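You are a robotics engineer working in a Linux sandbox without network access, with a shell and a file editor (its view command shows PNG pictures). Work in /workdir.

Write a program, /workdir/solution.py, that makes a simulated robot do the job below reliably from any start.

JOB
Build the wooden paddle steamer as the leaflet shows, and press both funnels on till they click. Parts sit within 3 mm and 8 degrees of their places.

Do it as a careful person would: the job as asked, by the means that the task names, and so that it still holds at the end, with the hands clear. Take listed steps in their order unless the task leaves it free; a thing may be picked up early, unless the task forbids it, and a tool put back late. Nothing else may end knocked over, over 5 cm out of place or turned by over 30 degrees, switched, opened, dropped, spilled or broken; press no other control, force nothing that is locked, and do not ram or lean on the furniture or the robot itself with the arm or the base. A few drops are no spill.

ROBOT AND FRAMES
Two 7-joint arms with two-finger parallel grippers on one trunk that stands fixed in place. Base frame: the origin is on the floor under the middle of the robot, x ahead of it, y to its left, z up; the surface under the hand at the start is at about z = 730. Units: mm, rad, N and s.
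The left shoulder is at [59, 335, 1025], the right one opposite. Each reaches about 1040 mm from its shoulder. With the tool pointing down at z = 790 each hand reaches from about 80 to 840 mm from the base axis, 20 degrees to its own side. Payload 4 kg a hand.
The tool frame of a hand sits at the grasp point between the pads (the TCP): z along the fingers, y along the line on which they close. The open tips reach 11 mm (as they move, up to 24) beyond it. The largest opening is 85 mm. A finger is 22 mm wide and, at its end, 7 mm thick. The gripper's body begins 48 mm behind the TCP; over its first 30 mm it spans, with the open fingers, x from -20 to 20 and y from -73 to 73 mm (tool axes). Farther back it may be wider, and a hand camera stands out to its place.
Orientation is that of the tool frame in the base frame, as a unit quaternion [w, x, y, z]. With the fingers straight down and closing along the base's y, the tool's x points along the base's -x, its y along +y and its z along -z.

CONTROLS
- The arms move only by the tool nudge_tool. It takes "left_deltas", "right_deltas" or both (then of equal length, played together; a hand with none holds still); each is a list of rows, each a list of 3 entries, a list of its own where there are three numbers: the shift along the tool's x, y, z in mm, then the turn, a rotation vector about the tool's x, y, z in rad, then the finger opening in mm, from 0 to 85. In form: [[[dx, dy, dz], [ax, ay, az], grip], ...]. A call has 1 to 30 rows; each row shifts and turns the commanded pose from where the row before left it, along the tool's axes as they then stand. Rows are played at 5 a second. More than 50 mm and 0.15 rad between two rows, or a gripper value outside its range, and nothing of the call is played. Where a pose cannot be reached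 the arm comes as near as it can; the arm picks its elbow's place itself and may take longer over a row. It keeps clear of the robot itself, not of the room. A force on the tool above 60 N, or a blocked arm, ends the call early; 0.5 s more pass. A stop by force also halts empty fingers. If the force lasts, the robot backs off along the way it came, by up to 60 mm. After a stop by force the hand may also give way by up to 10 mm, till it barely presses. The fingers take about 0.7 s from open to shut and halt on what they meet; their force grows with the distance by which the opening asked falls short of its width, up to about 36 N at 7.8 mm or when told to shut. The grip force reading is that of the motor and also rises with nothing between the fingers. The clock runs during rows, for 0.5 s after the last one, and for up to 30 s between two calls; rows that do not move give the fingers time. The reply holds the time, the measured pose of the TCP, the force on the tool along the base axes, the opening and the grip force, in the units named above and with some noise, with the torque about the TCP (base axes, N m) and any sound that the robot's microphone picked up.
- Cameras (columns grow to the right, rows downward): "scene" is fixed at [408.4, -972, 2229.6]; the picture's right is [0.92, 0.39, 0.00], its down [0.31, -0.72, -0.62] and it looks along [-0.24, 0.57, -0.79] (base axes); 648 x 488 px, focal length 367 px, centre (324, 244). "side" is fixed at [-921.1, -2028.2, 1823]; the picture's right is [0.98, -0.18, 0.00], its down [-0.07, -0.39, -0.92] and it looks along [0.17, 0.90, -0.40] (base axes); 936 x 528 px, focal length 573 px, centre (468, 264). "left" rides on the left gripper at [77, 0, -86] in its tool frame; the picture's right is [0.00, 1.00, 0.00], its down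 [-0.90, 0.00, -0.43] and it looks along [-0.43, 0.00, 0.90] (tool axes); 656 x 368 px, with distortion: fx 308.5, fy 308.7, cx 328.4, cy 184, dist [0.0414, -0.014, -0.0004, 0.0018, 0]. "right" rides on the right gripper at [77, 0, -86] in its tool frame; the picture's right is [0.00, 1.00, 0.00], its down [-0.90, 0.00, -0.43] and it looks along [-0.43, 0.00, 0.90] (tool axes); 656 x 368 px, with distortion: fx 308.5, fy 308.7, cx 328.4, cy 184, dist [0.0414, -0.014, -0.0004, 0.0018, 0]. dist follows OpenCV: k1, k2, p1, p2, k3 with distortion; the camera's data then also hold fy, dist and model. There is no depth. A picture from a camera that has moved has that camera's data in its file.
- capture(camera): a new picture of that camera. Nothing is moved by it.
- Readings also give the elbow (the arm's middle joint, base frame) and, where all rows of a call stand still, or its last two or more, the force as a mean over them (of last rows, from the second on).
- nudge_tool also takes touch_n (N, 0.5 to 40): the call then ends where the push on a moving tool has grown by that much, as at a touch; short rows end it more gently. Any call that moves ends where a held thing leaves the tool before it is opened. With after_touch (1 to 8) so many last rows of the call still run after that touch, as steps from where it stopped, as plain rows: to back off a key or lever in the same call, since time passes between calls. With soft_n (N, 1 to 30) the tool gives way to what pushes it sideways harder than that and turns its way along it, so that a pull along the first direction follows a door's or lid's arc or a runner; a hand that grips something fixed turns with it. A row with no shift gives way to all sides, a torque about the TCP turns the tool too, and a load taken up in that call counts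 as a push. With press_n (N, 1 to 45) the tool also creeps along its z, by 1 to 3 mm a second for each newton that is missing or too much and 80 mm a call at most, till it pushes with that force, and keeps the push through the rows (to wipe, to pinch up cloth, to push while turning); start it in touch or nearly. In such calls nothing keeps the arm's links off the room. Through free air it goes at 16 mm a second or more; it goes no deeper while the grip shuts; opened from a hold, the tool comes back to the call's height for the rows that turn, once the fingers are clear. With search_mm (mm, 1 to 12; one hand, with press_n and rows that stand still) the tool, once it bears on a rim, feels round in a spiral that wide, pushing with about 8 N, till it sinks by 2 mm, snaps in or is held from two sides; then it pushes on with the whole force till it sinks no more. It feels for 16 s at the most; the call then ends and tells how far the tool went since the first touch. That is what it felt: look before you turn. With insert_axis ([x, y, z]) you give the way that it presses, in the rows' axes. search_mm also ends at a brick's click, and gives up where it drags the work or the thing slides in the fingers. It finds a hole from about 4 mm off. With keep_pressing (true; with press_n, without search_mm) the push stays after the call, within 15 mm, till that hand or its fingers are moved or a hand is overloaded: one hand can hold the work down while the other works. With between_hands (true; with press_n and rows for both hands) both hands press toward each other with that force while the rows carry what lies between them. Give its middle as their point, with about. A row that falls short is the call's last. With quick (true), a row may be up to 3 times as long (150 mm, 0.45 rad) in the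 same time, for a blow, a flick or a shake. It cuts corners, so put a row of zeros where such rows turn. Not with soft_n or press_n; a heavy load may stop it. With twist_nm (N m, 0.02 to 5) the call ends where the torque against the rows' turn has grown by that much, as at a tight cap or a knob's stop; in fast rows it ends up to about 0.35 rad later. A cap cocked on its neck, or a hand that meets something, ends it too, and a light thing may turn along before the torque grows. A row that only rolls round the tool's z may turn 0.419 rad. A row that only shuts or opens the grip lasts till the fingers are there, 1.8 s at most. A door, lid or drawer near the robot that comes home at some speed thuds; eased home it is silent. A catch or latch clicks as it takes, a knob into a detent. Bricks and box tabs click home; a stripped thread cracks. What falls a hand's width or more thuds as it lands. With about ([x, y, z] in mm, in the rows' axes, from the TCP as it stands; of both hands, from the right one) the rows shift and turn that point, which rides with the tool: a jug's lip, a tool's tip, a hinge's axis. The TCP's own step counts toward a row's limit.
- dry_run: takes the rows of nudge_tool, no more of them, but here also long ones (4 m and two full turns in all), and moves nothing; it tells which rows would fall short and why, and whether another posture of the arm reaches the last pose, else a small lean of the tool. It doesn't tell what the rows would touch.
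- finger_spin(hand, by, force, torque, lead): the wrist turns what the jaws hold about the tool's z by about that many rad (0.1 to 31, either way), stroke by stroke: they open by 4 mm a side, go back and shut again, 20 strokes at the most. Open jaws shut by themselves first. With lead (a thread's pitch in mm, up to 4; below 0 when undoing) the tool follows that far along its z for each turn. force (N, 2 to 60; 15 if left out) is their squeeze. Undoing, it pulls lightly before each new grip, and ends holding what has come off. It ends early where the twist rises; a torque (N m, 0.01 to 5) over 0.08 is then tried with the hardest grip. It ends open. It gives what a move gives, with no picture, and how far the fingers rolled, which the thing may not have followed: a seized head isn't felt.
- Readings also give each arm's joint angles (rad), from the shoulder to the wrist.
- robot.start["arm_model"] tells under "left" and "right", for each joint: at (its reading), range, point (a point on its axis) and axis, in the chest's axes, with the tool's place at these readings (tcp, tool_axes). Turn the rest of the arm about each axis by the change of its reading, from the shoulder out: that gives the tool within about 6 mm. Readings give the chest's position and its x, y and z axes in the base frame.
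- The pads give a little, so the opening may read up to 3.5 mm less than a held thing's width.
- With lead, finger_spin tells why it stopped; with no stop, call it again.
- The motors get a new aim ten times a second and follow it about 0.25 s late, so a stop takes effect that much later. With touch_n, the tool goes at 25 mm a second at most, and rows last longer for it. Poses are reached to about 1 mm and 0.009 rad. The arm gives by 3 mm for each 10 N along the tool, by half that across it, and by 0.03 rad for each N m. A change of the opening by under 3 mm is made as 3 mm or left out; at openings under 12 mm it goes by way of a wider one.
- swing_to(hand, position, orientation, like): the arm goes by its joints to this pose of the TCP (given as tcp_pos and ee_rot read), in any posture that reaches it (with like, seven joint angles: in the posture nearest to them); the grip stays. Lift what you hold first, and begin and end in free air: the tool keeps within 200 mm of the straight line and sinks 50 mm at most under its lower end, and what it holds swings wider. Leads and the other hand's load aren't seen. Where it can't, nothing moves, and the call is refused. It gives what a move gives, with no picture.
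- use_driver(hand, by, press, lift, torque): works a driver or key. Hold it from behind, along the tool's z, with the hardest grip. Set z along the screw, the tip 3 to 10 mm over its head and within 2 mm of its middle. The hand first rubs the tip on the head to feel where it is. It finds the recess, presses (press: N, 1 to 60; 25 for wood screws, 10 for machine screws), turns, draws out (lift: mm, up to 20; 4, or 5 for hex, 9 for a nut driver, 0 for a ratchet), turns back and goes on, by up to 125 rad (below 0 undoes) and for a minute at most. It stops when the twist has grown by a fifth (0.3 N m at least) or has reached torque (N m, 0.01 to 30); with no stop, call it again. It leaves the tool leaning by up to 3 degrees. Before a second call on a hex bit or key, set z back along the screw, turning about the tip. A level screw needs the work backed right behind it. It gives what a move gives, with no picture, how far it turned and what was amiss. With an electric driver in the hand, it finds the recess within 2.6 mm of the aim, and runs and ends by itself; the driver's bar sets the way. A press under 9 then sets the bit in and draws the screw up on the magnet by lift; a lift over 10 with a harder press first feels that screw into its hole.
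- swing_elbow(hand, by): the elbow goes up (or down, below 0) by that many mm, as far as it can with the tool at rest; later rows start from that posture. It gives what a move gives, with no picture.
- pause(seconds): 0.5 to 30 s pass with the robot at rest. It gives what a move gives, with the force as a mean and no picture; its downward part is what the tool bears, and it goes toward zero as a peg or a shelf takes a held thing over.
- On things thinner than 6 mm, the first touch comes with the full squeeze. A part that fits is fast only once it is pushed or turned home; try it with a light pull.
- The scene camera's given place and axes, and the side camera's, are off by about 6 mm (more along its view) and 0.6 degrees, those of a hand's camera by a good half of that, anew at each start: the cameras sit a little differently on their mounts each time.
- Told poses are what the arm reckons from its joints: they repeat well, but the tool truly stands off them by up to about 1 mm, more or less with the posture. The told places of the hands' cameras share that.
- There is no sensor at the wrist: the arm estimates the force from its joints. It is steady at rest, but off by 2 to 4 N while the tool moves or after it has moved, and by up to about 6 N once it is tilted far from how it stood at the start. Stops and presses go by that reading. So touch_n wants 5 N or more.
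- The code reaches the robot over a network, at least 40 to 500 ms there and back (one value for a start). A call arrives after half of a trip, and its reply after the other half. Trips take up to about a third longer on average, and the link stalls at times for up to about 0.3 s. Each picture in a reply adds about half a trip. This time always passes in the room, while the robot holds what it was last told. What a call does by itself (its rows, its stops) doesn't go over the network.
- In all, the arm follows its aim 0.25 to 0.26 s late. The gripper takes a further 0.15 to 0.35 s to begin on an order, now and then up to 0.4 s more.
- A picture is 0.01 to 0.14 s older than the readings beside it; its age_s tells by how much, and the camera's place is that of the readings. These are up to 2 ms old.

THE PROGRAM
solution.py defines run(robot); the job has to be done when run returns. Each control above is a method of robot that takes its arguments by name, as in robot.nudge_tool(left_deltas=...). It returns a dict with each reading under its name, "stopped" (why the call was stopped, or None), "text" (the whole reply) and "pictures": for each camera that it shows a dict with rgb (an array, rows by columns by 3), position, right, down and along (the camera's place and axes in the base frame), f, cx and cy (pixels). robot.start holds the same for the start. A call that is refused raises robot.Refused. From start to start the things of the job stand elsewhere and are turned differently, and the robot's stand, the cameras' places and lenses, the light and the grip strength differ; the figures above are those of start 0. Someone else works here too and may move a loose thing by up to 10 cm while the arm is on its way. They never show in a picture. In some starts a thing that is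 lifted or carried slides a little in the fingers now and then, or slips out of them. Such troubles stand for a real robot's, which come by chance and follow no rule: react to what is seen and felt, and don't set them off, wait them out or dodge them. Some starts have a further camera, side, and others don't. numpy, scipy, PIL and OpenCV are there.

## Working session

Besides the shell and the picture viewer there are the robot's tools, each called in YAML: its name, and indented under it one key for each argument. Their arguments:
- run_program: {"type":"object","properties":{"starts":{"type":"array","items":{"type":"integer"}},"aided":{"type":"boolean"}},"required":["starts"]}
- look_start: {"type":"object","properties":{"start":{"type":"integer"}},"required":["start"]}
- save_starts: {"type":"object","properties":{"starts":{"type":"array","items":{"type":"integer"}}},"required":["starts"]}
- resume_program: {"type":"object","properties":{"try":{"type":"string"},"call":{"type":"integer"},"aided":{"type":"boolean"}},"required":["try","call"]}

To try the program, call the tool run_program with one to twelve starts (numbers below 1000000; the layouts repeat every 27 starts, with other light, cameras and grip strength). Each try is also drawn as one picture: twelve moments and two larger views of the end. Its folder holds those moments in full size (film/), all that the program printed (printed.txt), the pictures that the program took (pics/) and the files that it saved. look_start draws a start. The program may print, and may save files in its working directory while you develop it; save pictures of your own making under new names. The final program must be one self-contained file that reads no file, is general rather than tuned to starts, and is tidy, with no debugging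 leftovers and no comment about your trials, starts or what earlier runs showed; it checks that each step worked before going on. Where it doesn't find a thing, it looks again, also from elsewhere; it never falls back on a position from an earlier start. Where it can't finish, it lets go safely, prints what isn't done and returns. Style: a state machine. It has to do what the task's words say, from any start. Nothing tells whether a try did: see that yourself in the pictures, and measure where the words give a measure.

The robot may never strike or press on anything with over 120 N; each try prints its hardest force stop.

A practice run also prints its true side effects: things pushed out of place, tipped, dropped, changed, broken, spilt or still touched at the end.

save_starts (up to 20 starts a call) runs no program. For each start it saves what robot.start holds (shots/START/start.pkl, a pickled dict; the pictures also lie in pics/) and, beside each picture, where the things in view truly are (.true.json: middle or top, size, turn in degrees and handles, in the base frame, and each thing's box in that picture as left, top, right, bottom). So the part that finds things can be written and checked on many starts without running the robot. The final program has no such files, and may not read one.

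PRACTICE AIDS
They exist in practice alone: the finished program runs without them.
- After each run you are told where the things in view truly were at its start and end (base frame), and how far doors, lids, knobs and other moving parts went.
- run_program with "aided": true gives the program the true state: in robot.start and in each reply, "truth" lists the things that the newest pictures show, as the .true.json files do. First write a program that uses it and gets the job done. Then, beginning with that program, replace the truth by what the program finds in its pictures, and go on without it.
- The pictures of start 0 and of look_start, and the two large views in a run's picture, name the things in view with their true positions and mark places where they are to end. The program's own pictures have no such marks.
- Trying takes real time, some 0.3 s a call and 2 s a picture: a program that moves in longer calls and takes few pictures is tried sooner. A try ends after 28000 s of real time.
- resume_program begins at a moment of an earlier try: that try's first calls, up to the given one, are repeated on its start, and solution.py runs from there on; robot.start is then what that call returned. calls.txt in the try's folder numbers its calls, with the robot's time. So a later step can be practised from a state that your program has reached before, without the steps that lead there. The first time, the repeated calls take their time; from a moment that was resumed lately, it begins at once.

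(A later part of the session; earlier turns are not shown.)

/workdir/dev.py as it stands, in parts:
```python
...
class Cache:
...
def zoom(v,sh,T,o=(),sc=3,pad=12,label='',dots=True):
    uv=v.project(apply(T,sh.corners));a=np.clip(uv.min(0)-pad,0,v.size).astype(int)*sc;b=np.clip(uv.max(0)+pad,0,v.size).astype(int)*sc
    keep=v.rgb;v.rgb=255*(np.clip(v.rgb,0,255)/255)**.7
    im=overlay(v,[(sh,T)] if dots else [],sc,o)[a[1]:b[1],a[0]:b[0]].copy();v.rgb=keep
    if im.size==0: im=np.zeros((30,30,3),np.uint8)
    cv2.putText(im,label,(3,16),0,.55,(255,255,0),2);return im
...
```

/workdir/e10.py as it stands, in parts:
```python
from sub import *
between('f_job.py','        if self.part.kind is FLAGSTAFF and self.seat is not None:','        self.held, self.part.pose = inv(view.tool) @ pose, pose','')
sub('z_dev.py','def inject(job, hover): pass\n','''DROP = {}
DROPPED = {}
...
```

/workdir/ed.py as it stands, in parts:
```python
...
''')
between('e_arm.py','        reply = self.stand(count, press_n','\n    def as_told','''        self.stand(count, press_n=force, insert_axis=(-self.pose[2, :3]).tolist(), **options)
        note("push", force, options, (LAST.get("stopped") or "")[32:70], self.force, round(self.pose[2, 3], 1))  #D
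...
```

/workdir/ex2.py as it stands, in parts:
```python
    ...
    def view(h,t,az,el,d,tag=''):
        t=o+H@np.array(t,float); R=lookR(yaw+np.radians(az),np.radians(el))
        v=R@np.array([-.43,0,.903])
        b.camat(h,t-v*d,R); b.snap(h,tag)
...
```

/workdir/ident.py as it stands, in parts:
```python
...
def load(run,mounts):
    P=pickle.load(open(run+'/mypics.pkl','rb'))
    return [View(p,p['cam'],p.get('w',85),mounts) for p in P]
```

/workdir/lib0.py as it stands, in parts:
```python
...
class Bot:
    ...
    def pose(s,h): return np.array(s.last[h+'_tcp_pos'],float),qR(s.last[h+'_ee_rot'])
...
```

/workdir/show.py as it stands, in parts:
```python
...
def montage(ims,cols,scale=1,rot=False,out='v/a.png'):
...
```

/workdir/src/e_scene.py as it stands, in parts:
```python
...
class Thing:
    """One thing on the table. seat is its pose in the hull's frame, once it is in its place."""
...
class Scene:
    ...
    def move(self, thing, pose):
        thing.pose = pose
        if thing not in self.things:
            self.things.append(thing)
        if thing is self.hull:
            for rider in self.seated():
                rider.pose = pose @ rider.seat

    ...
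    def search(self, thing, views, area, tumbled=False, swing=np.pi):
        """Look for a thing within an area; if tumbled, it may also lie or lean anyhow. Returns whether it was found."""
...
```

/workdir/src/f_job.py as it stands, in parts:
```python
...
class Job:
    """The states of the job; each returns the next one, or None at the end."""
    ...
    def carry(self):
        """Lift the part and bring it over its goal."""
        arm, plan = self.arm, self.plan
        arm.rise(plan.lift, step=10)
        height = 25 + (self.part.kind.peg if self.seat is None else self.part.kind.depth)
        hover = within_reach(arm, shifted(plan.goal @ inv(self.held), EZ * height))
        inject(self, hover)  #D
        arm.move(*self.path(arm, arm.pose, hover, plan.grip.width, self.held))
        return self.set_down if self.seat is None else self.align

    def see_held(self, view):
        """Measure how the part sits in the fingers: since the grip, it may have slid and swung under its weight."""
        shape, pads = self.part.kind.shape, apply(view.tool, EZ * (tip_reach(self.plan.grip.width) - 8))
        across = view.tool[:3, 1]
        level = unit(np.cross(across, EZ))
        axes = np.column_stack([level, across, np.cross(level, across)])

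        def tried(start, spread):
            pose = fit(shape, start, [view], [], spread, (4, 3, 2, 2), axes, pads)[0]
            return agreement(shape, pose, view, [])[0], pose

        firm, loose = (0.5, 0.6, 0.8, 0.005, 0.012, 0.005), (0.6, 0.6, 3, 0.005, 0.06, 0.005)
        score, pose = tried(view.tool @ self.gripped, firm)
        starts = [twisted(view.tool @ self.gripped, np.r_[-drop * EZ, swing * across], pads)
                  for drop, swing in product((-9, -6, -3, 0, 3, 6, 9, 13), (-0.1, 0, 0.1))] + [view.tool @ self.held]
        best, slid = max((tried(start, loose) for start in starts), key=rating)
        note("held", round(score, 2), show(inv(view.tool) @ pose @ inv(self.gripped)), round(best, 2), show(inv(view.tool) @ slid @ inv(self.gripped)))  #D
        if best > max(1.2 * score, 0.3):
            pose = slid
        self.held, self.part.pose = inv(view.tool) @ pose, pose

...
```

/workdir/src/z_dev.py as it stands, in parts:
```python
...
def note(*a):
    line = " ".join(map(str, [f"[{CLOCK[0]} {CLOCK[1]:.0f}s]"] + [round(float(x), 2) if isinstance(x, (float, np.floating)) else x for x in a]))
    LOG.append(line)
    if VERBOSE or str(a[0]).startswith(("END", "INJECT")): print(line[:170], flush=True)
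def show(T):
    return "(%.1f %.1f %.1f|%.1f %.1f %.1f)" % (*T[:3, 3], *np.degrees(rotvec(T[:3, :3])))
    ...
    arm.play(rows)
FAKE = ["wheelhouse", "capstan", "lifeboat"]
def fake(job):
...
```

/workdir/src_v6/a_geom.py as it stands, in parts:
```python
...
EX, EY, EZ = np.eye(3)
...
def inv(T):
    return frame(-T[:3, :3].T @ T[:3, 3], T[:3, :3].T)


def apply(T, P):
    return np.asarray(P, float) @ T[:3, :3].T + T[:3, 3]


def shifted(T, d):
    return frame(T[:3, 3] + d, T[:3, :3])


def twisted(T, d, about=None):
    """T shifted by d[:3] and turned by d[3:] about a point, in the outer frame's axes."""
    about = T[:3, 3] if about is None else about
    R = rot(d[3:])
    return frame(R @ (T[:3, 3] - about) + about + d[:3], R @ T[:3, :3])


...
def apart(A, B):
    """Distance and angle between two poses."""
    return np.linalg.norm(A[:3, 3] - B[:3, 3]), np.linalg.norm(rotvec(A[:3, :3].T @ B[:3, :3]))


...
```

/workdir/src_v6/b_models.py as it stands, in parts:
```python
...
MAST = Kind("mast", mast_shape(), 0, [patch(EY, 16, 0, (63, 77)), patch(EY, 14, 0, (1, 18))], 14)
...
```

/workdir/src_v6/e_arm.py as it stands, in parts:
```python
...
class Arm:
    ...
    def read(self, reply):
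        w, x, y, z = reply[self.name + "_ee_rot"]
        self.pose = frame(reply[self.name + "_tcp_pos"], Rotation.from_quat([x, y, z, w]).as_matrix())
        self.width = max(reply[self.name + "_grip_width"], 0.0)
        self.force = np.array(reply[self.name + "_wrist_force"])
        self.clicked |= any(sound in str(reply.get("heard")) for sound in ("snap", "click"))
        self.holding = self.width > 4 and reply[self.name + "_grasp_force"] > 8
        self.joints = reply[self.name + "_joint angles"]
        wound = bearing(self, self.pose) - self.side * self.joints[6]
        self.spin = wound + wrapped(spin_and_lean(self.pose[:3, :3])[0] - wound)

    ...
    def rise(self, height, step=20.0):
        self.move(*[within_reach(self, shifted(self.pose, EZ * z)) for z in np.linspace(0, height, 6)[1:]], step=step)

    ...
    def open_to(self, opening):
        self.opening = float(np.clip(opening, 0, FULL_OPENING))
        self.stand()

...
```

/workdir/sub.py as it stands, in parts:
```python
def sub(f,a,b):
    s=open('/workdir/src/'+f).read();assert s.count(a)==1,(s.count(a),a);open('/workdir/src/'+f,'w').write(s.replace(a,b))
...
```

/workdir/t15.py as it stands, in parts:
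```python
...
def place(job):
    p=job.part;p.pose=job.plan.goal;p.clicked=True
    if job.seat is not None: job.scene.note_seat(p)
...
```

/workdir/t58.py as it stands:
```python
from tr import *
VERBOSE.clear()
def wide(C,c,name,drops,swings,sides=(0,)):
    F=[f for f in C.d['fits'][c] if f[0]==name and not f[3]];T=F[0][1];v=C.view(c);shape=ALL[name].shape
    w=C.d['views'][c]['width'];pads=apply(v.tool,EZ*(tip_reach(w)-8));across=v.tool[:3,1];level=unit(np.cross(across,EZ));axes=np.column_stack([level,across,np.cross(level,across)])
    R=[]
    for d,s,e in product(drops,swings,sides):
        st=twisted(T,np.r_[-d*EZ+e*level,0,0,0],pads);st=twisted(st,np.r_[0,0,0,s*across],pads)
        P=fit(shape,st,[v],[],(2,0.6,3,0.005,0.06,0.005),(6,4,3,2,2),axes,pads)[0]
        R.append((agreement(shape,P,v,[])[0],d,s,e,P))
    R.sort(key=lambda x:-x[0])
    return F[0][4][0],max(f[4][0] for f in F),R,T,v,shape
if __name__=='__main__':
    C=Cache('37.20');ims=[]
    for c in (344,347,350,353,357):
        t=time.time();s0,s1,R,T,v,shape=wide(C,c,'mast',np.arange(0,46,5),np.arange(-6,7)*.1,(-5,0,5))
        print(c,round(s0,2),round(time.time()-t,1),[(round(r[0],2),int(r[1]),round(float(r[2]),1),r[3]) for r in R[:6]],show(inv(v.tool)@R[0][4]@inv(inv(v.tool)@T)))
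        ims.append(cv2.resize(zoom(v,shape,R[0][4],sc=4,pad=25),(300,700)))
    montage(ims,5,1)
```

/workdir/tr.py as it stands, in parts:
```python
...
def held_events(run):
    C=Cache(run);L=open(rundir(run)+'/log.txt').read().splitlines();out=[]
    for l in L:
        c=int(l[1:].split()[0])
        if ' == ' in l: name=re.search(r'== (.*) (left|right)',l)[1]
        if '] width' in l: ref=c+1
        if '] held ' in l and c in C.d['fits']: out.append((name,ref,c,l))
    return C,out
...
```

View /workdir/v/a.png

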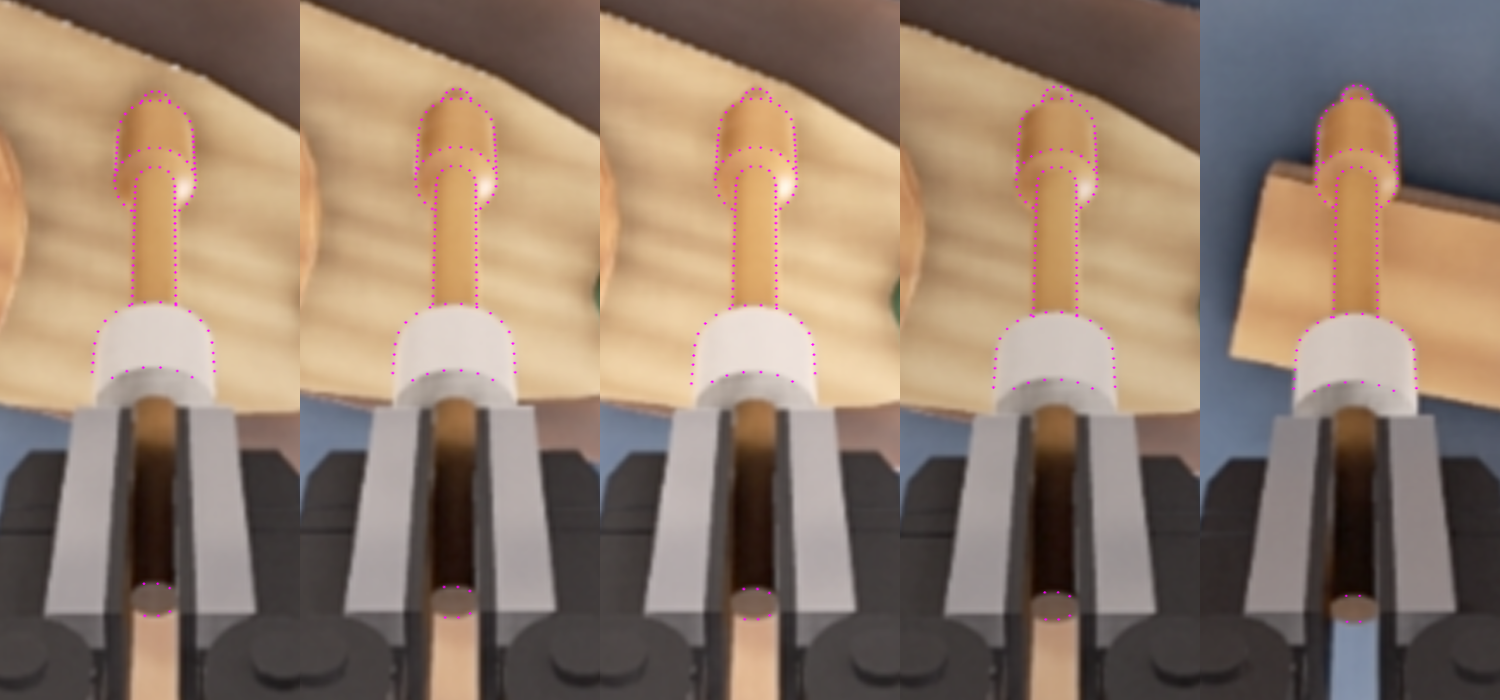

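```bash
cd /workdir && cat > t59.py <<'EOF'
from t58 import *
for r in sys.argv[1:]:
    try: C,E=held_events(r)
    except Exception as e: print(r,'skip');continue
    for name,ref,c,l in E:
        m=re.search(r'held (\S+) (\(.*?\)) (\S+) (\(.*?\))',l)
        if not m or max(float(m[1]),float(m[3]))>=.27: continue
        s0,s1,R,T,v,shape=wide(C,c,name,np.arange(0,46,5),np.arange(-6,7)*.1,(-5,0,5))
        print(r,c,name,m[1],m[3],'w',C.d['views'][c]['width'],'wide %.2f'%R[0][0],show(inv(v.tool)@R[0][4]@inv(inv(v.tool)@T)),flush=True)
EOF
python t59.py 24.24 24.25 24.26 24.27 24.28 24.29 24.30 24.31 24.32 24.33 24.34 24.35 37.3 37.14 25.7 25.8 25.9 > o1.txt 2>&1 &
python t59.py 32.1008 32.1014 32.102 32.2004 32.2023 32.2035 32.2052 36.50 36.56 37.20 37.26 33.7 33.12 25.10 25.11 25.12 28.7 28.9 28.11 > o2.txt 2>&1; wait; cat o1.txt o2.txt | wc -l; cat o1.txt o2.txt | cut -c1-110 | head -70
```

```text
86
24.24 193 paddle box 0.15 0.15 w 76 wide 0.17 (-0.1 0.0 0.1|-0.0 -0.2 -0.0)
24.24 196 paddle box 0.04 0.04 w 76 wide 0.05 (-0.3 -0.0 0.2|0.0 -0.1 -0.0)
24.24 235 capstan 0.16 0.17 w 18 wide 0.49 (-1.0 -0.1 24.9|0.0 -31.1 0.0)
24.24 237 capstan 0.13 0.13 w 18 wide 0.41 (6.7 -0.1 12.3|-0.0 -30.5 -0.0)
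24.24 240 capstan 0.11 0.11 w 18 wide 0.32 (1.4 -0.1 20.9|0.0 -31.4 0.0)
24.25 207 capstan 0.17 0.24 w 18 wide 0.56 (-4.2 0.0 11.5|-0.0 -35.6 -0.0)
24.25 209 capstan 0.22 0.22 w 18 wide 0.58 (-4.2 0.0 11.5|0.0 -35.6 0.0)
24.25 212 capstan 0.19 0.19 w 18 wide 0.56 (-4.3 -0.0 11.7|0.0 -35.6 0.0)
24.26 205 capstan 0.21 0.21 w 18 wide 0.54 (2.7 0.0 17.3|0.0 -29.6 0.0)
24.26 207 capstan 0.2 0.2 w 18 wide 0.49 (-3.8 -0.0 10.8|0.0 -34.6 0.0)
24.26 210 capstan 0.15 0.16 w 18 wide 0.48 (-4.1 -0.2 11.0|0.0 -34.4 0.0)
24.28 225 capstan 0.2 0.2 w 18 wide 0.48 (6.5 -0.1 12.1|0.0 -28.8 -0.0)
24.28 227 capstan 0.17 0.17 w 18 wide 0.49 (-1.0 0.1 9.0|-0.0 -34.4 -0.0)
24.28 230 capstan 0.15 0.15 w 18 wide 0.45 (-3.2 -0.0 11.7|0.0 -33.8 0.0)
24.29 231 capstan 0.13 0.14 w 18 wide 0.44 (-0.6 -0.1 25.6|0.0 -30.4 0.0)
24.29 233 capstan 0.1 0.11 w 18 wide 0.40 (-2.6 -0.1 29.0|0.0 -29.6 0.0)
24.29 236 capstan 0.05 0.06 w 18 wide 0.25 (-6.3 -0.0 6.1|0.0 2.1 0.0)
24.29 302 flagstaff 0.2 0.21 w 14 wide 0.37 (-4.3 0.2 4.1|0.2 4.5 -0.0)
24.30 174 paddle box 0.1 0.26 w 76 wide 0.26 (-1.0 0.1 0.5|0.1 3.1 -0.1)
24.30 177 paddle box 0.06 0.06 w 76 wide 0.07 (-0.4 -0.1 0.4|-0.0 0.0 -0.1)
24.30 214 capstan 0.23 0.23 w 18 wide 0.55 (0.5 -0.1 21.8|0.0 -28.7 0.0)
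24.30 216 capstan 0.22 0.23 w 18 wide 0.53 (0.6 -0.1 21.8|-0.0 -28.3 -0.0)
24.30 219 capstan 0.18 0.17 w 18 wide 0.47 (1.5 -0.0 20.5|0.0 -29.3 0.0)
24.30 264 mast 0.23 0.26 w 16 wide 0.35 (-0.6 -0.1 2.6|0.0 -21.6 0.0)
24.31 133 funnel 0.25 0.25 w 26 wide 0.63 (5.7 0.4 -1.8|0.0 -35.0 -0.0)
24.31 187 paddle box 0.06 0.06 w 76 wide 0.07 (-0.2 -0.0 0.1|-0.0 0.0 -0.0)
24.33 55 saloon block 0.21 0.22 w 50 wide 0.52 (0.5 0.0 0.1|0.0 -0.5 -0.0)
24.33 247 capstan 0.18 0.21 w 18 wide 0.52 (-3.8 0.0 11.7|0.0 -36.3 -0.0)
24.33 249 capstan 0.18 0.19 w 18 wide 0.47 (-3.8 -0.0 11.8|0.0 -36.2 -0.0)
24.33 252 capstan 0.18 0.18 w 18 wide 0.46 (-3.6 0.1 11.4|-0.0 -36.1 -0.0)
24.33 294 mast 0.21 0.22 w 16 wide 0.32 (-4.5 -0.0 8.2|0.3 -5.8 0.0)
24.34 180 paddle box 0.19 0.19 w 76 wide 0.21 (-0.0 -0.0 0.0|-0.0 -0.1 -0.0)
24.34 183 paddle box 0.04 0.04 w 76 wide 0.04 (-0.2 -0.0 0.1|0.0 -0.1 -0.0)
24.35 221 capstan 0.11 0.13 w 18 wide 0.52 (2.6 0.3 17.7|-0.0 -29.8 -0.0)
24.35 223 capstan 0.09 0.11 w 18 wide 0.42 (2.5 0.3 17.5|-0.0 -29.0 -0.0)
24.35 226 capstan 0.1 0.11 w 18 wide 0.40 (-6.5 0.6 14.8|-0.0 -33.9 -0.0)
37.14 353 capstan 0.25 0.25 w 18 wide 0.40 (1.3 0.0 20.5|0.0 -29.6 0.0)
25.7 skip
25.8 261 paddle box 0.16 0.16 w 76 wide 0.17 (-0.1 -0.0 0.0|-0.1 0.0 0.1)
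25.8 264 paddle box 0.03 0.03 w 76 wide 0.03 (-0.2 -0.1 0.2|-0.1 0.1 0.0)
25.8 409 capstan 0.14 0.24 w 18 wide 0.41 (-4.2 -0.1 15.5|0.0 -35.3 0.0)
25.9 skip
32.1008 212 capstan 0.21 0.21 w 18 wide 0.43 (3.9 0.2 16.5|-0.0 -30.4 0.0)
32.1008 215 capstan 0.25 0.26 w 18 wide 0.40 (-0.9 0.1 25.1|-0.0 -30.9 0.0)
32.102 155 paddle box 0.2 0.2 w 76 wide 0.20 (-0.1 -0.0 0.1|-0.1 0.1 0.1)
32.102 158 paddle box 0.03 0.03 w 76 wide 0.03 (-0.2 -0.1 0.2|-0.0 0.1 0.0)
36.56 234 capstan 0.23 0.23 w 18 wide 0.30 (-6.3 -0.2 15.2|0.0 -34.7 0.0)
37.20 221 paddle box 0.21 0.22 w 76 wide 0.22 (-0.1 -0.0 0.1|-0.0 0.1 0.1)
37.20 224 paddle box 0.04 0.04 w 76 wide 0.05 (-0.3 -0.1 0.3|-0.0 0.0 0.0)
37.20 326 capstan 0.19 0.19 w 18 wide 0.25 (-3.8 0.0 28.8|-0.0 -30.7 -0.0)
37.20 344 mast 0.03 0.08 w 6 wide 0.54 (-0.8 0.2 31.5|0.0 19.0 -0.0)
37.20 347 mast 0.03 0.08 w 6 wide 0.58 (-0.7 0.3 31.4|-0.1 20.3 0.0)
37.20 350 mast 0.05 0.11 w 6 wide 0.57 (-0.5 0.2 31.1|-0.1 20.5 0.0)
37.20 353 mast 0.02 0.06 w 6 wide 0.53 (-2.1 0.3 34.1|-0.2 23.2 0.0)
37.20 357 mast 0.02 0.04 w 6 wide 0.58 (-1.2 0.4 32.9|-0.0 24.1 -0.0)
33.7 skip
33.12 skip
25.10 395 capstan 0.21 0.21 w 18 wide 0.49 (-0.6 -0.1 25.0|-0.0 -31.4 -0.0)
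25.10 397 capstan 0.17 0.17 w 18 wide 0.38 (6.9 0.1 12.6|0.0 -30.5 0.0)
25.10 400 capstan 0.14 0.14 w 18 wide 0.35 (-3.8 0.1 12.1|-0.0 -35.7 -0.0)
25.10 445 lifeboat 0.13 0.14 w 23 wide 0.16 (-5.9 -0.2 7.3|-0.0 -4.3 0.0)
25.11 348 capstan 0.13 0.14 w 17 wide 0.32 (12.9 0.0 -2.2|-0.0 -29.9 0.0)
25.11 350 capstan 0.11 0.12 w 17 wide 0.29 (13.8 0.1 -2.0|-0.0 -30.7 0.1)
25.11 352 capstan 0.11 0.13 w 17 wide 0.30 (13.6 0.1 -2.0|-0.0 -30.4 0.0)
25.11 357 capstan 0.02 0.06 w 16 wide 0.09 (-3.2 0.5 -3.9|-0.0 10.7 0.1)
25.11 359 capstan 0.03 0.08 w 16 wide 0.13 (11.2 -0.1 0.9|0.0 -37.4 -0.0)
25.11 361 capstan 0.03 0.07 w 16 wide 0.10 (-3.1 0.3 -2.7|-0.0 8.3 -0.0)
25.11 364 capstan 0.14 0.17 w 16 wide 0.37 (-6.3 0.2 10.0|-0.0 -21.5 -0.0)
25.11 398 capstan 0.24 0.25 w 18 wide 0.31 (0.7 -0.1 4.4|0.0 -8.2 -0.0)
25.12 293 paddle box 0.05 0.05 w 76 wide 0.06 (-0.4 -0.1 0.3|-0.0 -0.3 0.0)
```

```bash
cd /workdir && cat > t60.py <<'EOF'
import pickle,glob,numpy as np
for f in sorted(glob.glob('runs/*/rec.pkl')):
    L=pickle.load(open(f,'rb'));W=[]
    for i,(n,a,r) in enumerate(L):
        for h in('left','right'):
            if n=='nudge_tool' and h+'_deltas' in a and a[h+'_deltas'][-1][2]==0 and r[h+'_grip_width']<12: W.append((i,r[h+'_grip_width'],r[h+'_grasp_force'],(r['stopped'] or '')[18:60]))
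    if W: print(f[5:-8],len(W),min(w[1] for w in W),max(w[1] for w in W),[w for w in W if w[1]>1 or 'left the' in w[3] or 'slip' in w[3]][:2])
EOF
python t60.py | cut -c1-200
```

```text
011_start0 1 0.0 0.0 [(60, 0.0, 11.6, 'right hand): the held thing left the tool;')]
014_start1 11 0.0 0.0 [(155, 0.0, 22.5, 'right hand): the held thing left the tool;')]
014_start2 7 0.0 0.0 []
014_start4 7 0.0 0.0 []
014_start6 18 0.0 2.4 [(40, 2.4, 1.8, 'left hand): the held thing left the tool; ')]
015_start11 9 0.0 1.3 [(42, 1.3, 1.9, 'left hand): the held thing left the tool; ')]
015_start12 7 0.0 0.0 []
015_start13 6 0.0 0.0 []
015_start14 7 0.0 0.0 []
015_start7 7 0.0 0.0 []
016_start13 7 0.0 0.0 []
016_start4 6 0.0 0.0 []
017_start0 9 0.0 0.0 [(312, 0.0, 28.5, 'right hand): the held thing left the tool;')]
017_start1 14 0.0 0.0 []
017_start2 14 0.0 0.0 []
017_start3 13 0.0 0.0 []
018_start15 7 0.0 0.0 []
018_start16 15 0.0 0.0 []
018_start18 3 0.0 0.0 [(244, 0.0, 22.1, 'left hand): the held thing left the tool; ')]
018_start22 7 0.0 0.0 []
021_start1 50 0.0 0.0 []
021_start2 27 0.0 1.2 [(71, 1.2, 2.3, 'left hand): the held thing left the tool; ')]
021_start21 14 0.0 0.0 []
021_start23 13 0.0 0.0 []
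022_start1 28 0.0 0.0 [(198, 0.0, 12.9, 'right hand): the held thing left the tool;')]
022_start3 17 0.0 0.0 []
023_start1 21 0.0 0.0 []
023_start4 49 0.0 5.2 [(281, 5.2, 2.0, '')]
023_start5 13 0.0 0.0 []
023_start6 24 0.0 0.0 [(189, 0.0, 30.1, 'right hand): the held thing left the tool;')]
024_start24 9 0.0 0.0 [(116, 0.0, 23.2, 'right hand): the held thing left the tool;')]
024_start26 7 0.0 0.0 []
024_start27 7 0.0 0.0 []
024_start29 8 0.0 0.0 []
024_start30 14 0.0 0.0 []
024_start31 7 0.0 0.0 []
024_start33 7 0.0 0.0 []
024_start34 2 0.0 0.0 []
025_start10 20 0.0 9.6 [(245, 9.6, 1.6, 'left hand): the held thing left the tool; ')]
025_start11 23 0.0 0.0 []
025_start12 27 0.0 2.4 [(312, 2.4, 1.7, '')]
025_start7 54 0.0 9.1 [(240, 9.1, 1.7, ''), (520, 0.0, 25.3, 'left hand): the held thing left the tool; ')]
025_start8 14 0.0 0.0 []
025_start9 42 0.0 0.0 []
027_start9 10 0.0 0.0 []
028_start11 32 0.0 0.0 [(144, 0.0, 26.6, 'left hand): the held thing left the tool; '), (438, 0.0, 25.9, 'left hand): the held thing left the tool; ')]
028_start12 19 0.0 0.0 []
028_start7 38 0.0 0.0 []
028_start9 28 0.0 0.0 [(176, 0.0, 34.2, '(right hand): the held thing left the tool')]
032_start1008 8 0.0 0.0 []
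032_start1014 7 0.0 0.0 []
032_start12 7 0.0 0.0 []
032_start2035 14 0.0 0.0 []
032_start2052 8 0.0 0.0 []
033_start12 31 0.0 0.0 []
033_start7 26 0.0 0.0 []
036_start50 14 0.0 0.0 []
036_start56 10 0.0 0.0 [(251, 0.0, 26.1, 'left hand): the held thing left the tool; ')]
037_start14 12 0.0 0.0 []
037_start20 12 5.9 5.9 [(343, 5.9, 33.9, ''), (345, 5.9, 34.2, 'left hand): the force on the tool changed ')]
037_start26 8 0.0 0.0 []
```

```bash
cd /workdir && python - <<'EOF'
from sub import *
sub('e_arm.py','self.width > 4 and','self.width > 1.5 and')
sub('f_job.py','''        """Measure how the part sits in the fingers: since the grip, it may have slid and swung under its weight."""
''','''        """Measure how the part sits in the fingers. Since the grip it may have slid and swung under its weight,
        and by much where they now hold it by a thinner place."""
''')
sub('f_job.py','''        starts = [twisted(view.tool @ self.gripped, np.r_[-drop * EZ, swing * across], pads)
                  for drop, swing in product((-9, -6, -3, 0, 3, 6, 9, 13), (-0.1, 0, 0.1))] + [view.tool @ self.held]
''','''        drops, swings = (-9, -6, -3, 0, 3, 6, 9, 13), (-0.1, 0, 0.1)
        if self.arm.width < self.plan.grip.width - 4:
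            drops, swings = range(0, 60, 3), np.linspace(-0.6, 0.6, 25)
        starts = [twisted(view.tool @ self.gripped, np.r_[-drop * EZ, swing * across], pads)
                  for drop, swing in product(drops, swings)] + [view.tool @ self.held]
''')
EOF
grep -n "def twisted" -A6 src/a_geom.py
cat > t61.py <<'EOF'
from tr import *
C=Cache('37.20')
class O: pass
for c in (344,347,350,353,357):
    v=C.view(c);T=[f for f in C.d['fits'][c] if f[0]=='mast' and not f[3]][0][1]
    if c==344:
        j=O();j.part=Thing(MAST);j.plan=O();j.plan.grip=O();j.plan.grip.width=16;j.arm=O();j.arm.width=5.9;j.held=j.gripped=inv(v.tool)@T
    t=time.time();Job.see_held(j,v);print(time.time()-t)
EOF
python t61.py
```

```text
69:def twisted(T, d, about=None):
70-    """T shifted by d[:3] and turned by d[3:] about a point, in the outer frame's axes."""
71-    about = T[:3, 3] if about is None else about
72-    R = rot(d[3:])
73-    return frame(R @ (T[:3, 3] - about) + about + d[:3], R @ T[:3, :3])
74-
75-
[0 0s] held 0.04 (0.0 -0.0 -0.1|-0.0 -0.4 -0.0) 0.55 (3.0 0.0 25.6|0.0 -22.8 0.0)
2.8802125453948975
[0 0s] held 0.03 (0.0 -0.0 -0.1|-0.0 -0.4 -0.0) 0.59 (3.0 0.0 25.4|0.0 -22.8 0.0)
2.8987526893615723
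[0 0s] held 0.05 (0.0 -0.1 -0.1|-0.0 -0.3 -0.0) 0.57 (2.8 0.0 25.7|0.0 -22.9 0.0)
2.92052960395813
[0 0s] held 0.02 (0.0 -0.0 -0.0|-0.0 -0.3 -0.0) 0.55 (0.5 0.1 29.6|-0.0 -22.4 -0.0)
2.926055908203125
[0 0s] held 0.02 (-0.0 -0.1 -0.1|-0.0 -0.4 -0.0) 0.54 (2.3 0.1 26.8|-0.0 -22.8 -0.0)
2.9270241260528564
```

```bash
cd /workdir && python - <<'EOF'
from sub import *
sub('f_job.py','''        arm.rise(plan.lift, step=10)
''','''        regrip(self)  #D
        arm.rise(plan.lift, step=10)
''')
sub('z_dev.py','FAKE = ["wheelhouse", "capstan", "lifeboat"]','''REGRIP = ["mast", "flagstaff"]
def regrip(job):
    arm, name = job.arm, job.part.kind.name
    if name not in REGRIP: return
    REGRIP.remove(name)
    rng = np.random.default_rng([len(name), int(abs(job.scene.board.pose[1, 3]) * 10)])
    swing = rng.uniform(-0.3, 0.3)
    arm.open_to(job.plan.opening)
    T = shifted(arm.pose, EZ * rng.uniform(21, 26))
    arm.move(T, twisted(T, np.r_[0, 0, 0, swing * T[:3, 1]], apply(T, EZ * 18)), step=15)
    arm.open_to(0)
    note("INJECT regrip", name, swing, arm.width)
FAKE = []''')
EOF
python build.py
```

```text
2241 lines
```

run_program:
  starts: [5,10,17,22]

```text
start 5: the program ran to its end; ended at 548 s after 338 calls; force stops 0; side effects: none; picture: runs/038_start5/film.png
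truly, at the start (base frame, mm): steamer hull middle [614.0, -88.0, 796.0], turned -100.0 degrees; saloon block middle [743.0, -230.0, 754.0], turned -97.0 degrees; sun deck middle [782.0, 2.0, 744.0], turned -102.0 degrees; wheelhouse middle [723.0, -375.0, 755.0], turned -88.0 degrees; paddle box middle [622.0, 195.0, 758.0], turned -92.0 degrees; paddle box middle [522.0, -362.0, 758.0], turned -110.0 degrees; lifeboat middle [680.0, 180.0, 748.0], turned -106.0 degrees; capstan middle [584.0, -357.0, 749.0], turned -100.0 degrees; mast middle [757.0, 215.0, 806.0], turned -100.0 degrees; flagstaff middle [740.0, 161.0, 785.0], turned -10.0 degrees; steamer funnel middle [817.0, 146.0, 770.0], turned -100.0 degrees; steamer funnel middle [649.0, -363.0, 770.0], turned -100.0 degrees; mast holder middle [753.0, 188.0, 750.0], turned -100.0 degrees; steamer project board middle [669.0, -97.0, 734.0], turned -100.0 degrees
truly, at the end (base frame, mm): steamer hull middle [615.0, -88.0, 796.0], turned -100.0 degrees; saloon block middle [615.0, -91.0, 806.0], turned -100.0 degrees; sun deck middle [615.0, -92.0, 826.0], turned -100.0 degrees; wheelhouse middle [606.0, -139.0, 847.0], turned -104.0 degrees; paddle box middle [558.0, -78.0, 810.0], turned -100.0 degrees; paddle box middle [672.0, -98.0, 810.0], turned -99.0 degrees; lifeboat middle [636.0, 35.0, 800.0], turned 80.0 degrees; capstan middle [588.0, -246.0, 801.0], turned -100.0 degrees; mast middle [595.0, -206.0, 836.0], turned -101.0 degrees; flagstaff middle [646.0, 98.0, 815.0], turned -97.0 degrees; steamer funnel middle [618.0, -72.0, 862.0], turned -176.0 degrees; steamer funnel middle [625.0, -31.0, 862.0], turned -99.0 degrees
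[239 382s] INJECT regrip mast -0.17 6.5
[277 448s] INJECT regrip flagstaff 0.19 4.8
release: the flagstaff does not yet stand as the leaflet shows
The steamer is built.
[338 548s] END cpu 113

start 10: the program ran to its end; ended at 1483 s after 582 calls; force stops 0; side effects: none; picture: runs/038_start10/film.png
truly, at the start (base frame, mm): steamer hull middle [623.0, 83.0, 796.0], turned -81.0 degrees; saloon block middle [791.0, -9.0, 754.0], turned -78.0 degrees; sun deck middle [752.0, 223.0, 744.0], turned -83.0 degrees; wheelhouse middle [819.0, -153.0, 755.0], turned -69.0 degrees; paddle box middle [539.0, 353.0, 758.0], turned -73.0 degrees; paddle box middle [625.0, -205.0, 758.0], turned -91.0 degrees; lifeboat middle [599.0, 358.0, 748.0], turned -87.0 degrees; capstan middle [682.0, -181.0, 749.0], turned -81.0 degrees; mast middle [660.0, 417.0, 806.0], turned -81.0 degrees; flagstaff middle [661.0, 360.0, 785.0], turned 9.0 degrees; steamer funnel middle [738.0, 371.0, 770.0], turned -81.0 degrees; steamer funnel middle [745.0, -165.0, 770.0], turned -81.0 degrees; steamer project board middle [678.0, 92.0, 734.0], turned -81.0 degrees; mast holder middle [665.0, 389.0, 750.0], turned -81.0 degrees
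truly, at the end (base frame, mm): steamer hull middle [624.0, 83.0, 796.0], turned -81.0 degrees; saloon block middle [624.0, 80.0, 806.0], turned -81.0 degrees; sun deck middle [624.0, 80.0, 826.0], turned -81.0 degrees; wheelhouse middle [632.0, 32.0, 847.0], turned -85.0 degrees; paddle box middle [681.0, 93.0, 810.0], turned -80.0 degrees; paddle box middle [566.0, 74.0, 810.0], turned -81.0 degrees; lifeboat middle [604.0, 207.0, 800.0], turned 99.0 degrees; capstan middle [650.0, -74.0, 801.0], turned -81.0 degrees; mast middle [643.0, -35.0, 837.0], turned 18.0 degrees; flagstaff middle [593.0, 270.0, 815.0], turned -81.0 degrees; steamer funnel middle [614.0, 141.0, 862.0], turned -79.0 degrees; steamer funnel middle [621.0, 99.0, 862.0], turned -72.0 degrees; mast holder middle [662.0, 370.0, 750.0], turned -72.0 degrees
carry: the part slipped out of the fingers
[265 466s] INJECT regrip mast -0.23 5.9
release: the mast does not yet stand as the leaflet shows
[334 707s] INJECT regrip flagstaff -0.09 4.8
release: the flagstaff does not yet stand as the leaflet shows
insert: the part slipped out of the fingers
release: the flagstaff does not yet stand as the leaflet shows
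The steamer is built.
[582 1483s] END cpu 1449

start 17: the program ran to its end; ended at 653 s after 370 calls; force stops 0; side effects: none; picture: runs/038_start17/film.png
truly, at the start (base frame, mm): steamer hull middle [616.0, 78.0, 796.0], turned -84.0 degrees; saloon block middle [778.0, -24.0, 754.0], turned -81.0 degrees; sun deck middle [754.0, 210.0, 744.0], turned -86.0 degrees; wheelhouse middle [797.0, -170.0, 755.0], turned -72.0 degrees; paddle box middle [548.0, 353.0, 758.0], turned -76.0 degrees; paddle box middle [601.0, -210.0, 758.0], turned -94.0 degrees; lifeboat middle [608.0, 354.0, 748.0], turned -90.0 degrees; capstan middle [659.0, -189.0, 749.0], turned -84.0 degrees; mast middle [673.0, 409.0, 806.0], turned -84.0 degrees; flagstaff middle [670.0, 352.0, 785.0], turned 6.0 degrees; steamer funnel middle [749.0, 358.0, 770.0], turned -84.0 degrees; steamer funnel middle [723.0, -177.0, 770.0], turned -84.0 degrees; mast holder middle [676.0, 381.0, 750.0], turned -84.0 degrees
truly, at the end (base frame, mm): steamer hull middle [617.0, 78.0, 796.0], turned -84.0 degrees; saloon block middle [617.0, 74.0, 806.0], turned -84.0 degrees; sun deck middle [617.0, 75.0, 826.0], turned -84.0 degrees; wheelhouse middle [622.0, 26.0, 847.0], turned -89.0 degrees; paddle box middle [675.0, 84.0, 810.0], turned -84.0 degrees; paddle box middle [559.0, 72.0, 810.0], turned -84.0 degrees; lifeboat middle [604.0, 202.0, 800.0], turned 96.0 degrees; mast middle [629.0, -42.0, 836.0], turned -84.0 degrees; flagstaff middle [597.0, 265.0, 815.0], turned -82.0 degrees; steamer funnel middle [611.0, 135.0, 862.0], turned -82.0 degrees; steamer funnel middle [615.0, 94.0, 862.0], turned -84.0 degrees; mast holder middle [668.0, 368.0, 750.0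], turned -72.0 degrees
[255 416s] INJECT regrip mast -0.06 6.2
[298 514s] INJECT regrip flagstaff -0.2 4.7
release: the flagstaff does not yet stand as the leaflet shows
The steamer is built.
[370 653s] END cpu 145

start 22: the program ran to its end; ended at 1409 s after 529 calls; force stops 0; side effects: none; picture: runs/038_start22/film.png
truly, at the start (base frame, mm): steamer hull middle [617.0, -56.0, 796.0], turned -95.0 degrees; saloon block middle [756.0, -187.0, 754.0], turned -92.0 degrees; sun deck middle [777.0, 47.0, 744.0], turned -97.0 degrees; wheelhouse middle [747.0, -334.0, 755.0], turned -83.0 degrees; paddle box middle [603.0, 227.0, 758.0], turned -87.0 degrees; paddle box middle [546.0, -336.0, 758.0], turned -105.0 degrees; lifeboat middle [662.0, 216.0, 748.0], turned -101.0 degrees; capstan middle [607.0, -326.0, 749.0], turned -95.0 degrees; mast middle [736.0, 258.0, 806.0], turned -95.0 degrees; flagstaff middle [722.0, 203.0, 785.0], turned -5.0 degrees; steamer funnel middle [800.0, 193.0, 770.0], turned -95.0 degrees; steamer funnel middle [672.0, -327.0, 770.0], turned -95.0 degrees; mast holder middle [733.0, 230.0, 750.0], turned -95.0 degrees; steamer project board middle [672.0, -61.0, 734.0], turned -95.0 degrees
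truly, at the end (base frame, mm): steamer hull middle [618.0, -56.0, 796.0], turned -95.0 degrees; saloon block middle [617.0, -59.0, 806.0], turned -95.0 degrees; sun deck middle [618.0, -59.0, 826.0], turned -95.0 degrees; wheelhouse middle [613.0, -108.0, 847.0], turned -99.0 degrees; paddle box middle [560.0, -50.0, 810.0], turned -95.0 degrees; paddle box middle [675.0, -61.0, 810.0], turned -95.0 degrees; lifeboat middle [629.0, 69.0, 800.0], turned 85.0 degrees; capstan middle [603.0, -215.0, 801.0], turned -96.0 degrees; mast middle [607.0, -176.0, 836.0], turned 0.0 degrees; flagstaff middle [635.0, 132.0, 815.0], turned -92.0 degrees; steamer funnel middle [619.0, -40.0, 862.0], turned -80.0 degrees; steamer funnel middle [623.0, 2.0, 862.0], turned -96.0 degrees
[253 469s] INJECT regrip mast -0.08 5.9
release: the mast does not yet stand as the leaflet shows
[321 715s] INJECT regrip flagstaff -0.1 4.7
release: the flagstaff does not yet stand as the leaflet shows
release: the flagstaff does not yet stand as the leaflet shows
The steamer is built.
[529 1409s] END cpu 1090
```

```bash
cd /workdir && for s in 10 22 17; do echo "-- $s"; awk '/INJECT regrip mast/{p=1} p{print} /TROUBLE|== flag/{if(p)exit}' runs/038_start$s/log.txt | grep -v "check \(hull\|wheel\|paddle\|sun\|saloon\|capstan\|life\|mast holder\|funnel\)" | cut -c1-140 | head -34; done; grep -h "seat wheelhouse\|== wheelhouse" runs/03[678]*/log.txt | cut -c1-120
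```

```text
-- 10
[265 466s] INJECT regrip mast -0.23 5.9
[268 472s] held 0.03 (0.1 -0.1 0.1|0.0 0.1 0.0) 0.52 (1.3 -0.1 31.8|-0.1 -20.6 -0.0)
[268 472s]    off (21.8 1.9 10.3|0.2 -20.7 0.0)
[270 479s] held 0.03 (0.1 -0.1 0.0|0.0 0.1 0.0) 0.45 (1.5 -0.0 31.6|-0.1 -20.8 -0.0)
[270 479s]    off (1.7 -0.5 19.3|-0.1 -0.2 -0.0)
[272 484s] held 0.03 (0.1 -0.1 0.0|0.0 0.2 0.0) 0.43 (1.6 0.0 31.4|-0.1 -20.9 -0.0)
[272 484s]    off (-0.1 -0.2 19.7|-0.1 -0.3 -0.0)
[273 490s] insert [ 0.22 -0.21 -1.52] [-0.4 -1.6  2. ]
[274 492s] push 12 {}  [ 0.  -2.4  2.8] 881.1
[274 492s] left [  0.32  -0.01 -13.52]
[275 492s] held 0.03 (-0.0 -0.1 -0.0|-0.0 0.0 -0.0) 0.38 (2.2 0.1 31.4|0.0 -20.2 0.0)
[275 492s]    off (-2.3 -0.3 -12.9|-0.1 1.0 0.0)
[279 499s]    check mast 0.03 1.0 (-0.1 -0.0 0.0|-0.0 -0.0 0.0)
[279 499s] TROUBLE release the mast does not yet stand as the leaflet shows (618.4 -17.2 941.5|158.3 -51.4 40.9)
-- 22
[253 469s] INJECT regrip mast -0.08 5.9
[256 476s] held 0.05 (-0.2 -0.2 -0.4|-0.0 -0.2 -0.0) 0.4 (-9.5 0.4 39.6|-0.0 -14.0 -0.0)
[256 476s]    off (16.7 -1.2 -0.7|-0.2 -14.1 -0.0)
[258 482s] held 0.06 (-0.2 -0.2 -0.2|0.0 -0.2 0.0) 0.45 (-9.7 0.3 39.4|-0.0 -14.4 -0.0)
[258 482s]    off (1.5 1.7 17.8|0.3 -0.4 0.0)
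[260 487s] held 0.04 (-0.2 -0.2 -0.1|0.0 -0.3 0.0) 0.41 (-9.7 0.4 39.4|-0.0 -14.4 -0.0)
[260 487s]    off (0.5 0.6 18.7|0.2 -0.4 0.0)
[261 493s] insert [ 0.01  0.8  -1.67] [-0.3  0.4  4.4]
[262 495s] push 12 {}  [-1.2  1.9  8.8] 899.4
[262 495s] left [ 0.21  0.4  -8.77]
[263 495s] held 0.07 (-0.2 -0.2 -0.2|0.0 -0.2 0.0) 0.44 (-9.7 0.4 39.4|-0.0 -14.4 -0.0)
[263 495s]    off (-0.6 -1.3 -8.2|-0.2 0.3 0.0)
[267 502s]    check mast 0.01 1.0 (-0.7 2.3 0.0|-0.0 -0.0 0.0)
[267 502s] TROUBLE release the mast does not yet stand as the leaflet shows (588.7 -153.7 956.6|146.8 -68.9 40.9)
-- 17
[255 416s] INJECT regrip mast -0.06 6.2
[258 422s] held 0.01 (0.0 -0.2 0.0|-0.0 0.0 -0.0) 0.45 (-4.7 0.1 35.4|-0.1 17.4 0.0)
[258 422s]    off (-18.2 -0.1 7.6|0.1 17.4 -0.0)
[260 429s] held 0.02 (-0.2 -0.1 -0.4|-0.1 0.2 -0.0) 0.62 (-4.8 0.2 35.2|-0.2 17.3 0.0)
[260 429s]    off (-1.2 -0.0 18.0|0.2 0.2 -0.0)
[261 436s] insert [ 0.06 -1.12  6.55] [-1.5  1.2  0.7]
[262 438s] push 12 {}  [ 0.7  1.8 11.8] 906.3
[263 454s] push 10 {'search_mm': 3}  [ 0.6 -0.4  8.6] 905.8
[264 456s] push 12 {}  [ 1.4  0.5 11.6] 905.7
[264 456s] left [0.06 2.68 5.95]
[265 456s] held 0.01 (-0.1 0.1 -0.2|-0.0 0.0 0.0) 0.44 (2.9 0.6 19.9|-0.2 11.4 0.0)
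[265 456s]    off (-6.1 -0.3 18.4|0.5 -6.0 0.0)
[267 461s] held 0.02 (-0.0 -0.1 -0.1|-0.2 0.0 0.0) 0.44 (2.8 0.5 20.0|-0.4 11.3 0.0)
[267 461s]    off (-5.1 -1.3 18.3|0.1 -6.0 0.0)
[269 466s] held 0.01 (-0.0 -0.1 -0.0|-0.1 -0.0 -0.0) 0.5 (0.7 0.5 23.8|-0.2 12.9 0.0)
[269 466s]    off (1.5 -0.4 14.5|-0.1 1.6 0.0)
[271 471s] held 0.02 (-0.1 -0.1 -0.2|-0.0 0.2 -0.0) 0.56 (0.6 0.3 24.0|-0.3 12.8 0.0)
[271 471s]    off (0.6 -0.8 18.3|-0.3 -0.2 -0.0)
[272 478s] insert [ 0.04 -0.05  0.88] [-3.1  0.8  0.3]
[273 479s] push 12 {}  [-3.9  1.4 12.3] 892.4
[273 479s] left [ 0.94 -0.35  0.98]
[274 479s] held 0.01 (0.0 -0.1 -0.0|-0.0 -0.0 -0.0) 0.49 (1.7 -0.2 21.9|0.1 11.8 -0.0)
[274 479s]    off (-0.6 0.6 2.2|-0.1 -0.7 -0.0)
[278 487s]    check mast 0.61 1.0 (-0.2 0.2 -0.3|0.0 -0.0 -0.0)
[278 487s]    seat mast (-0.2 0.2 -0.3|0.0 -0.0 0.0)
[278 487s]    check mast 0.61 1.0 (-0.2 0.2 -0.3|0.0 -0.0 -0.0)
[278 487s] == flagstaff left 2.1 w 14 lean [0, 0] [ 0.    0.   25.89] 30 24 
[150 248s] == wheelhouse right 2.2 w 40 lean [24, 24] [ 5.81  0.   45.84] 56 50 
[173 279s]    seat wheelhouse (-0.8 -0.0 -0.6|0.0 0.0 -0.1)
[71 138s]    seat wheelhouse (212.2 154.3 -91.3|0.2 0.0 12.0)
[147 260s] == wheelhouse right 2.2 w 40 lean [8, 8] [ 7.99  0.   42.61] 56 50 
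[168 288s]    seat wheelhouse (-0.6 -0.4 -0.3|0.0 0.0 -0.1)
[212 374s]    seat wheelhouse (-283.5 -215.4 -63.9|113.5 27.1 -15.6)
[221 406s]    seat wheelhouse (-283.2 -215.0 -63.8|113.5 26.9 -15.4)
[232 427s]    seat wheelhouse (154.1 -213.1 -91.3|0.0 -0.2 11.9)
[232 427s] == wheelhouse right 1.4 w 40 lean [0, 0] [ 0.    0.   41.29] 56 50 
[254 468s]    seat wheelhouse (0.2 -0.0 -0.5|0.0 0.1 0.3)
[179 380s]    seat wheelhouse (154.4 -212.5 -90.9|-0.0 -0.3 11.8)
[179 380s] == wheelhouse right 2.3 w 40 lean [24, 24] [11.81  0.   45.84] 56 50 
[205 429s]    seat wheelhouse (-0.2 -0.0 -0.1|0.0 0.0 -0.0)
[232 508s]    seat wheelhouse (-247.1 -238.0 -69.9|142.9 43.3 -35.2)
[244 554s]    seat wheelhouse (-248.5 -238.1 -70.0|142.9 43.1 -35.2)
[253 570s]    seat wheelhouse (154.1 -212.7 -91.4|-0.0 -0.0 11.9)
[253 570s] == wheelhouse right 1.4 w 40 lean [0, 0] [ 0.    0.   41.29] 56 50 
[274 614s]    seat wheelhouse (0.1 0.2 -0.7|0.0 0.1 0.5)
[237 551s]    seat wheelhouse (-251.2 -232.5 -70.5|144.7 42.7 -33.3)
[249 594s]    seat wheelhouse (-252.4 -233.5 -70.3|144.6 42.7 -33.3)
[258 614s]    seat wheelhouse (154.1 -212.7 -91.0|0.0 -0.1 11.6)
[258 614s] == wheelhouse right 1.4 w 40 lean [0, 0] [ 0.    0.   41.29] 56 50 
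[279 660s]    seat wheelhouse (-0.5 -0.0 -1.5|0.0 1.7 -0.1)
[117 222s]    seat wheelhouse (211.5 153.9 -90.7|0.0 0.2 12.0)
[138 266s] == wheelhouse right 2.3 w 40 lean [24, 24] [11.81  0.   45.84] 56 50 
[161 299s]    seat wheelhouse (-0.1 0.2 -0.1|-0.0 0.0 0.4)
[128 226s] == wheelhouse right 2.3 w 40 lean [16, 16] [ 3.94  0.   43.46] 56 50 
[151 257s]    seat wheelhouse (-0.5 -0.2 -0.3|-0.0 0.1 0.6)
[132 265s] == wheelhouse right 1.4 w 40 lean [0, 0] [ 0.    0.   41.29] 56 50 
[155 304s]    seat wheelhouse (0.1 0.3 -0.7|-0.0 0.2 -0.3)
[118 210s] == wheelhouse right 1.4 w 40 lean [0, 0] [ 0.    0.   41.29] 56 50 
[141 245s]    seat wheelhouse (0.1 0.1 -0.5|0.0 0.2 0.4)
```

```bash
cd /workdir && cat > t62.py <<'EOF'
import pickle,glob,sys,re,numpy as np
for f in sorted(glob.glob('runs/0[23]*/rec.pkl')):
    L=pickle.load(open(f,'rb'));H=None;seq=[]
    marks={int(l[1:].split()[0]):re.search(r'== (\S+)',l)[1] for l in open(f.replace('rec.pkl','log.txt')) if ' == ' in l};cur=''
    for i,(n,a,r) in enumerate(L):
        t=r.get('truth') or []
        if isinstance(t,dict): t=t.get('things',[])
        for x in t:
            if x['name']=='steamer hull': H=x['yaw']
        for x in t:
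            if x['name']=='wheelhouse' and abs(x['centre'][2]-847)<2 and n=='capture':
                d=(x['yaw']-H+45)%90-45
                if not seq or seq[-1][2]!=d: seq.append((i,cur,d))
        cur=marks.get(i,cur)
    if seq: print(f[5:-8],seq)
EOF
python t62.py
```

```text
021_start2 [(252, 'wheelhouse', 0.0)]
021_start21 [(195, 'wheelhouse', 1.0), (423, 'flagstaff', 0.0)]
021_start23 [(146, 'wheelhouse', 0.0)]
022_start1 [(226, 'wheelhouse', 0.0), (323, 'capstan', 1.0), (347, 'lifeboat', 0.0), (367, 'mast', 1.0), (390, 'flagstaff', 0.0), (466, 'mast', 1.0)]
022_start3 [(241, 'wheelhouse', 1.0)]
023_start1 [(259, 'wheelhouse', 0.0)]
023_start4 [(263, 'wheelhouse', 0.0)]
023_start5 [(204, 'wheelhouse', 1.0)]
025_start10 [(228, 'wheelhouse', 0.0)]
025_start11 [(216, 'wheelhouse', 0.0)]
025_start12 [(248, 'wheelhouse', 0.0), (475, 'capstan', 1.0)]
025_start7 [(224, 'wheelhouse', 0.0)]
025_start8 [(218, 'wheelhouse', 0.0)]
028_start11 [(216, 'wheelhouse', 0.0)]
028_start12 [(190, 'wheelhouse', 0.0)]
028_start7 [(278, 'wheelhouse', 0.0)]
028_start9 [(324, 'wheelhouse', 0.0), (388, 'paddle', 1.0), (693, 'mast', -1.0)]
033_start12 [(288, 'wheelhouse', 0.0)]
033_start7 [(264, 'wheelhouse', 1.0)]
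036_start50 [(169, 'wheelhouse', 0.0)]
036_start56 [(164, 'wheelhouse', 0.0)]
```

```bash
cd /workdir && cat > t63.py <<'EOF'
from t58 import *
ims=[]
for r,cs in (('38.10',(268,272)),('38.22',(256,260)),('38.17',(260,))):
    C=Cache(r)
    for c in cs:
        s0,s1,R,T,v,shape=wide(C,c,'mast',np.arange(0,46,4),np.arange(-6,7)*.1,(-5,0,5))
        best=[]
        for x in R:
            if all(apart(x[4],y[4])[0]>4 for y in best) and len(best)<3: best.append(x)
        print(r,c,*['%.2f %s'%(x[0],show(inv(v.tool)@x[4]@inv(inv(v.tool)@T))) for x in best])
        ims.append(cv2.resize(zoom(v,shape,R[0][4],sc=4,pad=25),(300,700)))
montage(ims,5,1)
EOF
python t63.py
```

```text
38.10 268 0.46 (-2.0 -0.1 24.9|0.2 11.3 0.0) 0.44 (-5.3 -0.2 30.5|0.2 12.5 0.0) 0.43 (2.8 0.0 16.5|0.1 9.9 0.0)
38.10 272 0.52 (-3.4 -0.1 27.2|0.2 12.0 0.0) 0.43 (-9.4 -0.0 37.8|0.1 13.7 0.0) 0.42 (-3.9 -0.0 23.6|0.2 13.4 0.0)
38.22 256 0.33 (-6.9 -0.0 25.3|0.1 9.1 0.0) 0.30 (-10.3 -0.0 30.1|0.1 10.2 0.0) 0.30 (0.9 -0.1 13.0|0.1 7.3 0.0)
38.22 260 0.26 (-6.3 0.1 24.0|0.0 9.0 0.0) 0.26 (-9.6 0.0 29.2|-0.0 9.7 -0.0) 0.25 (-2.4 0.1 18.0|0.0 6.5 0.0)
38.17 260 0.54 (2.1 0.4 23.8|-0.1 13.8 0.0) 0.45 (4.6 0.5 19.2|-0.1 12.6 0.0) 0.42 (3.0 0.3 22.6|-0.1 8.3 0.0)
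```

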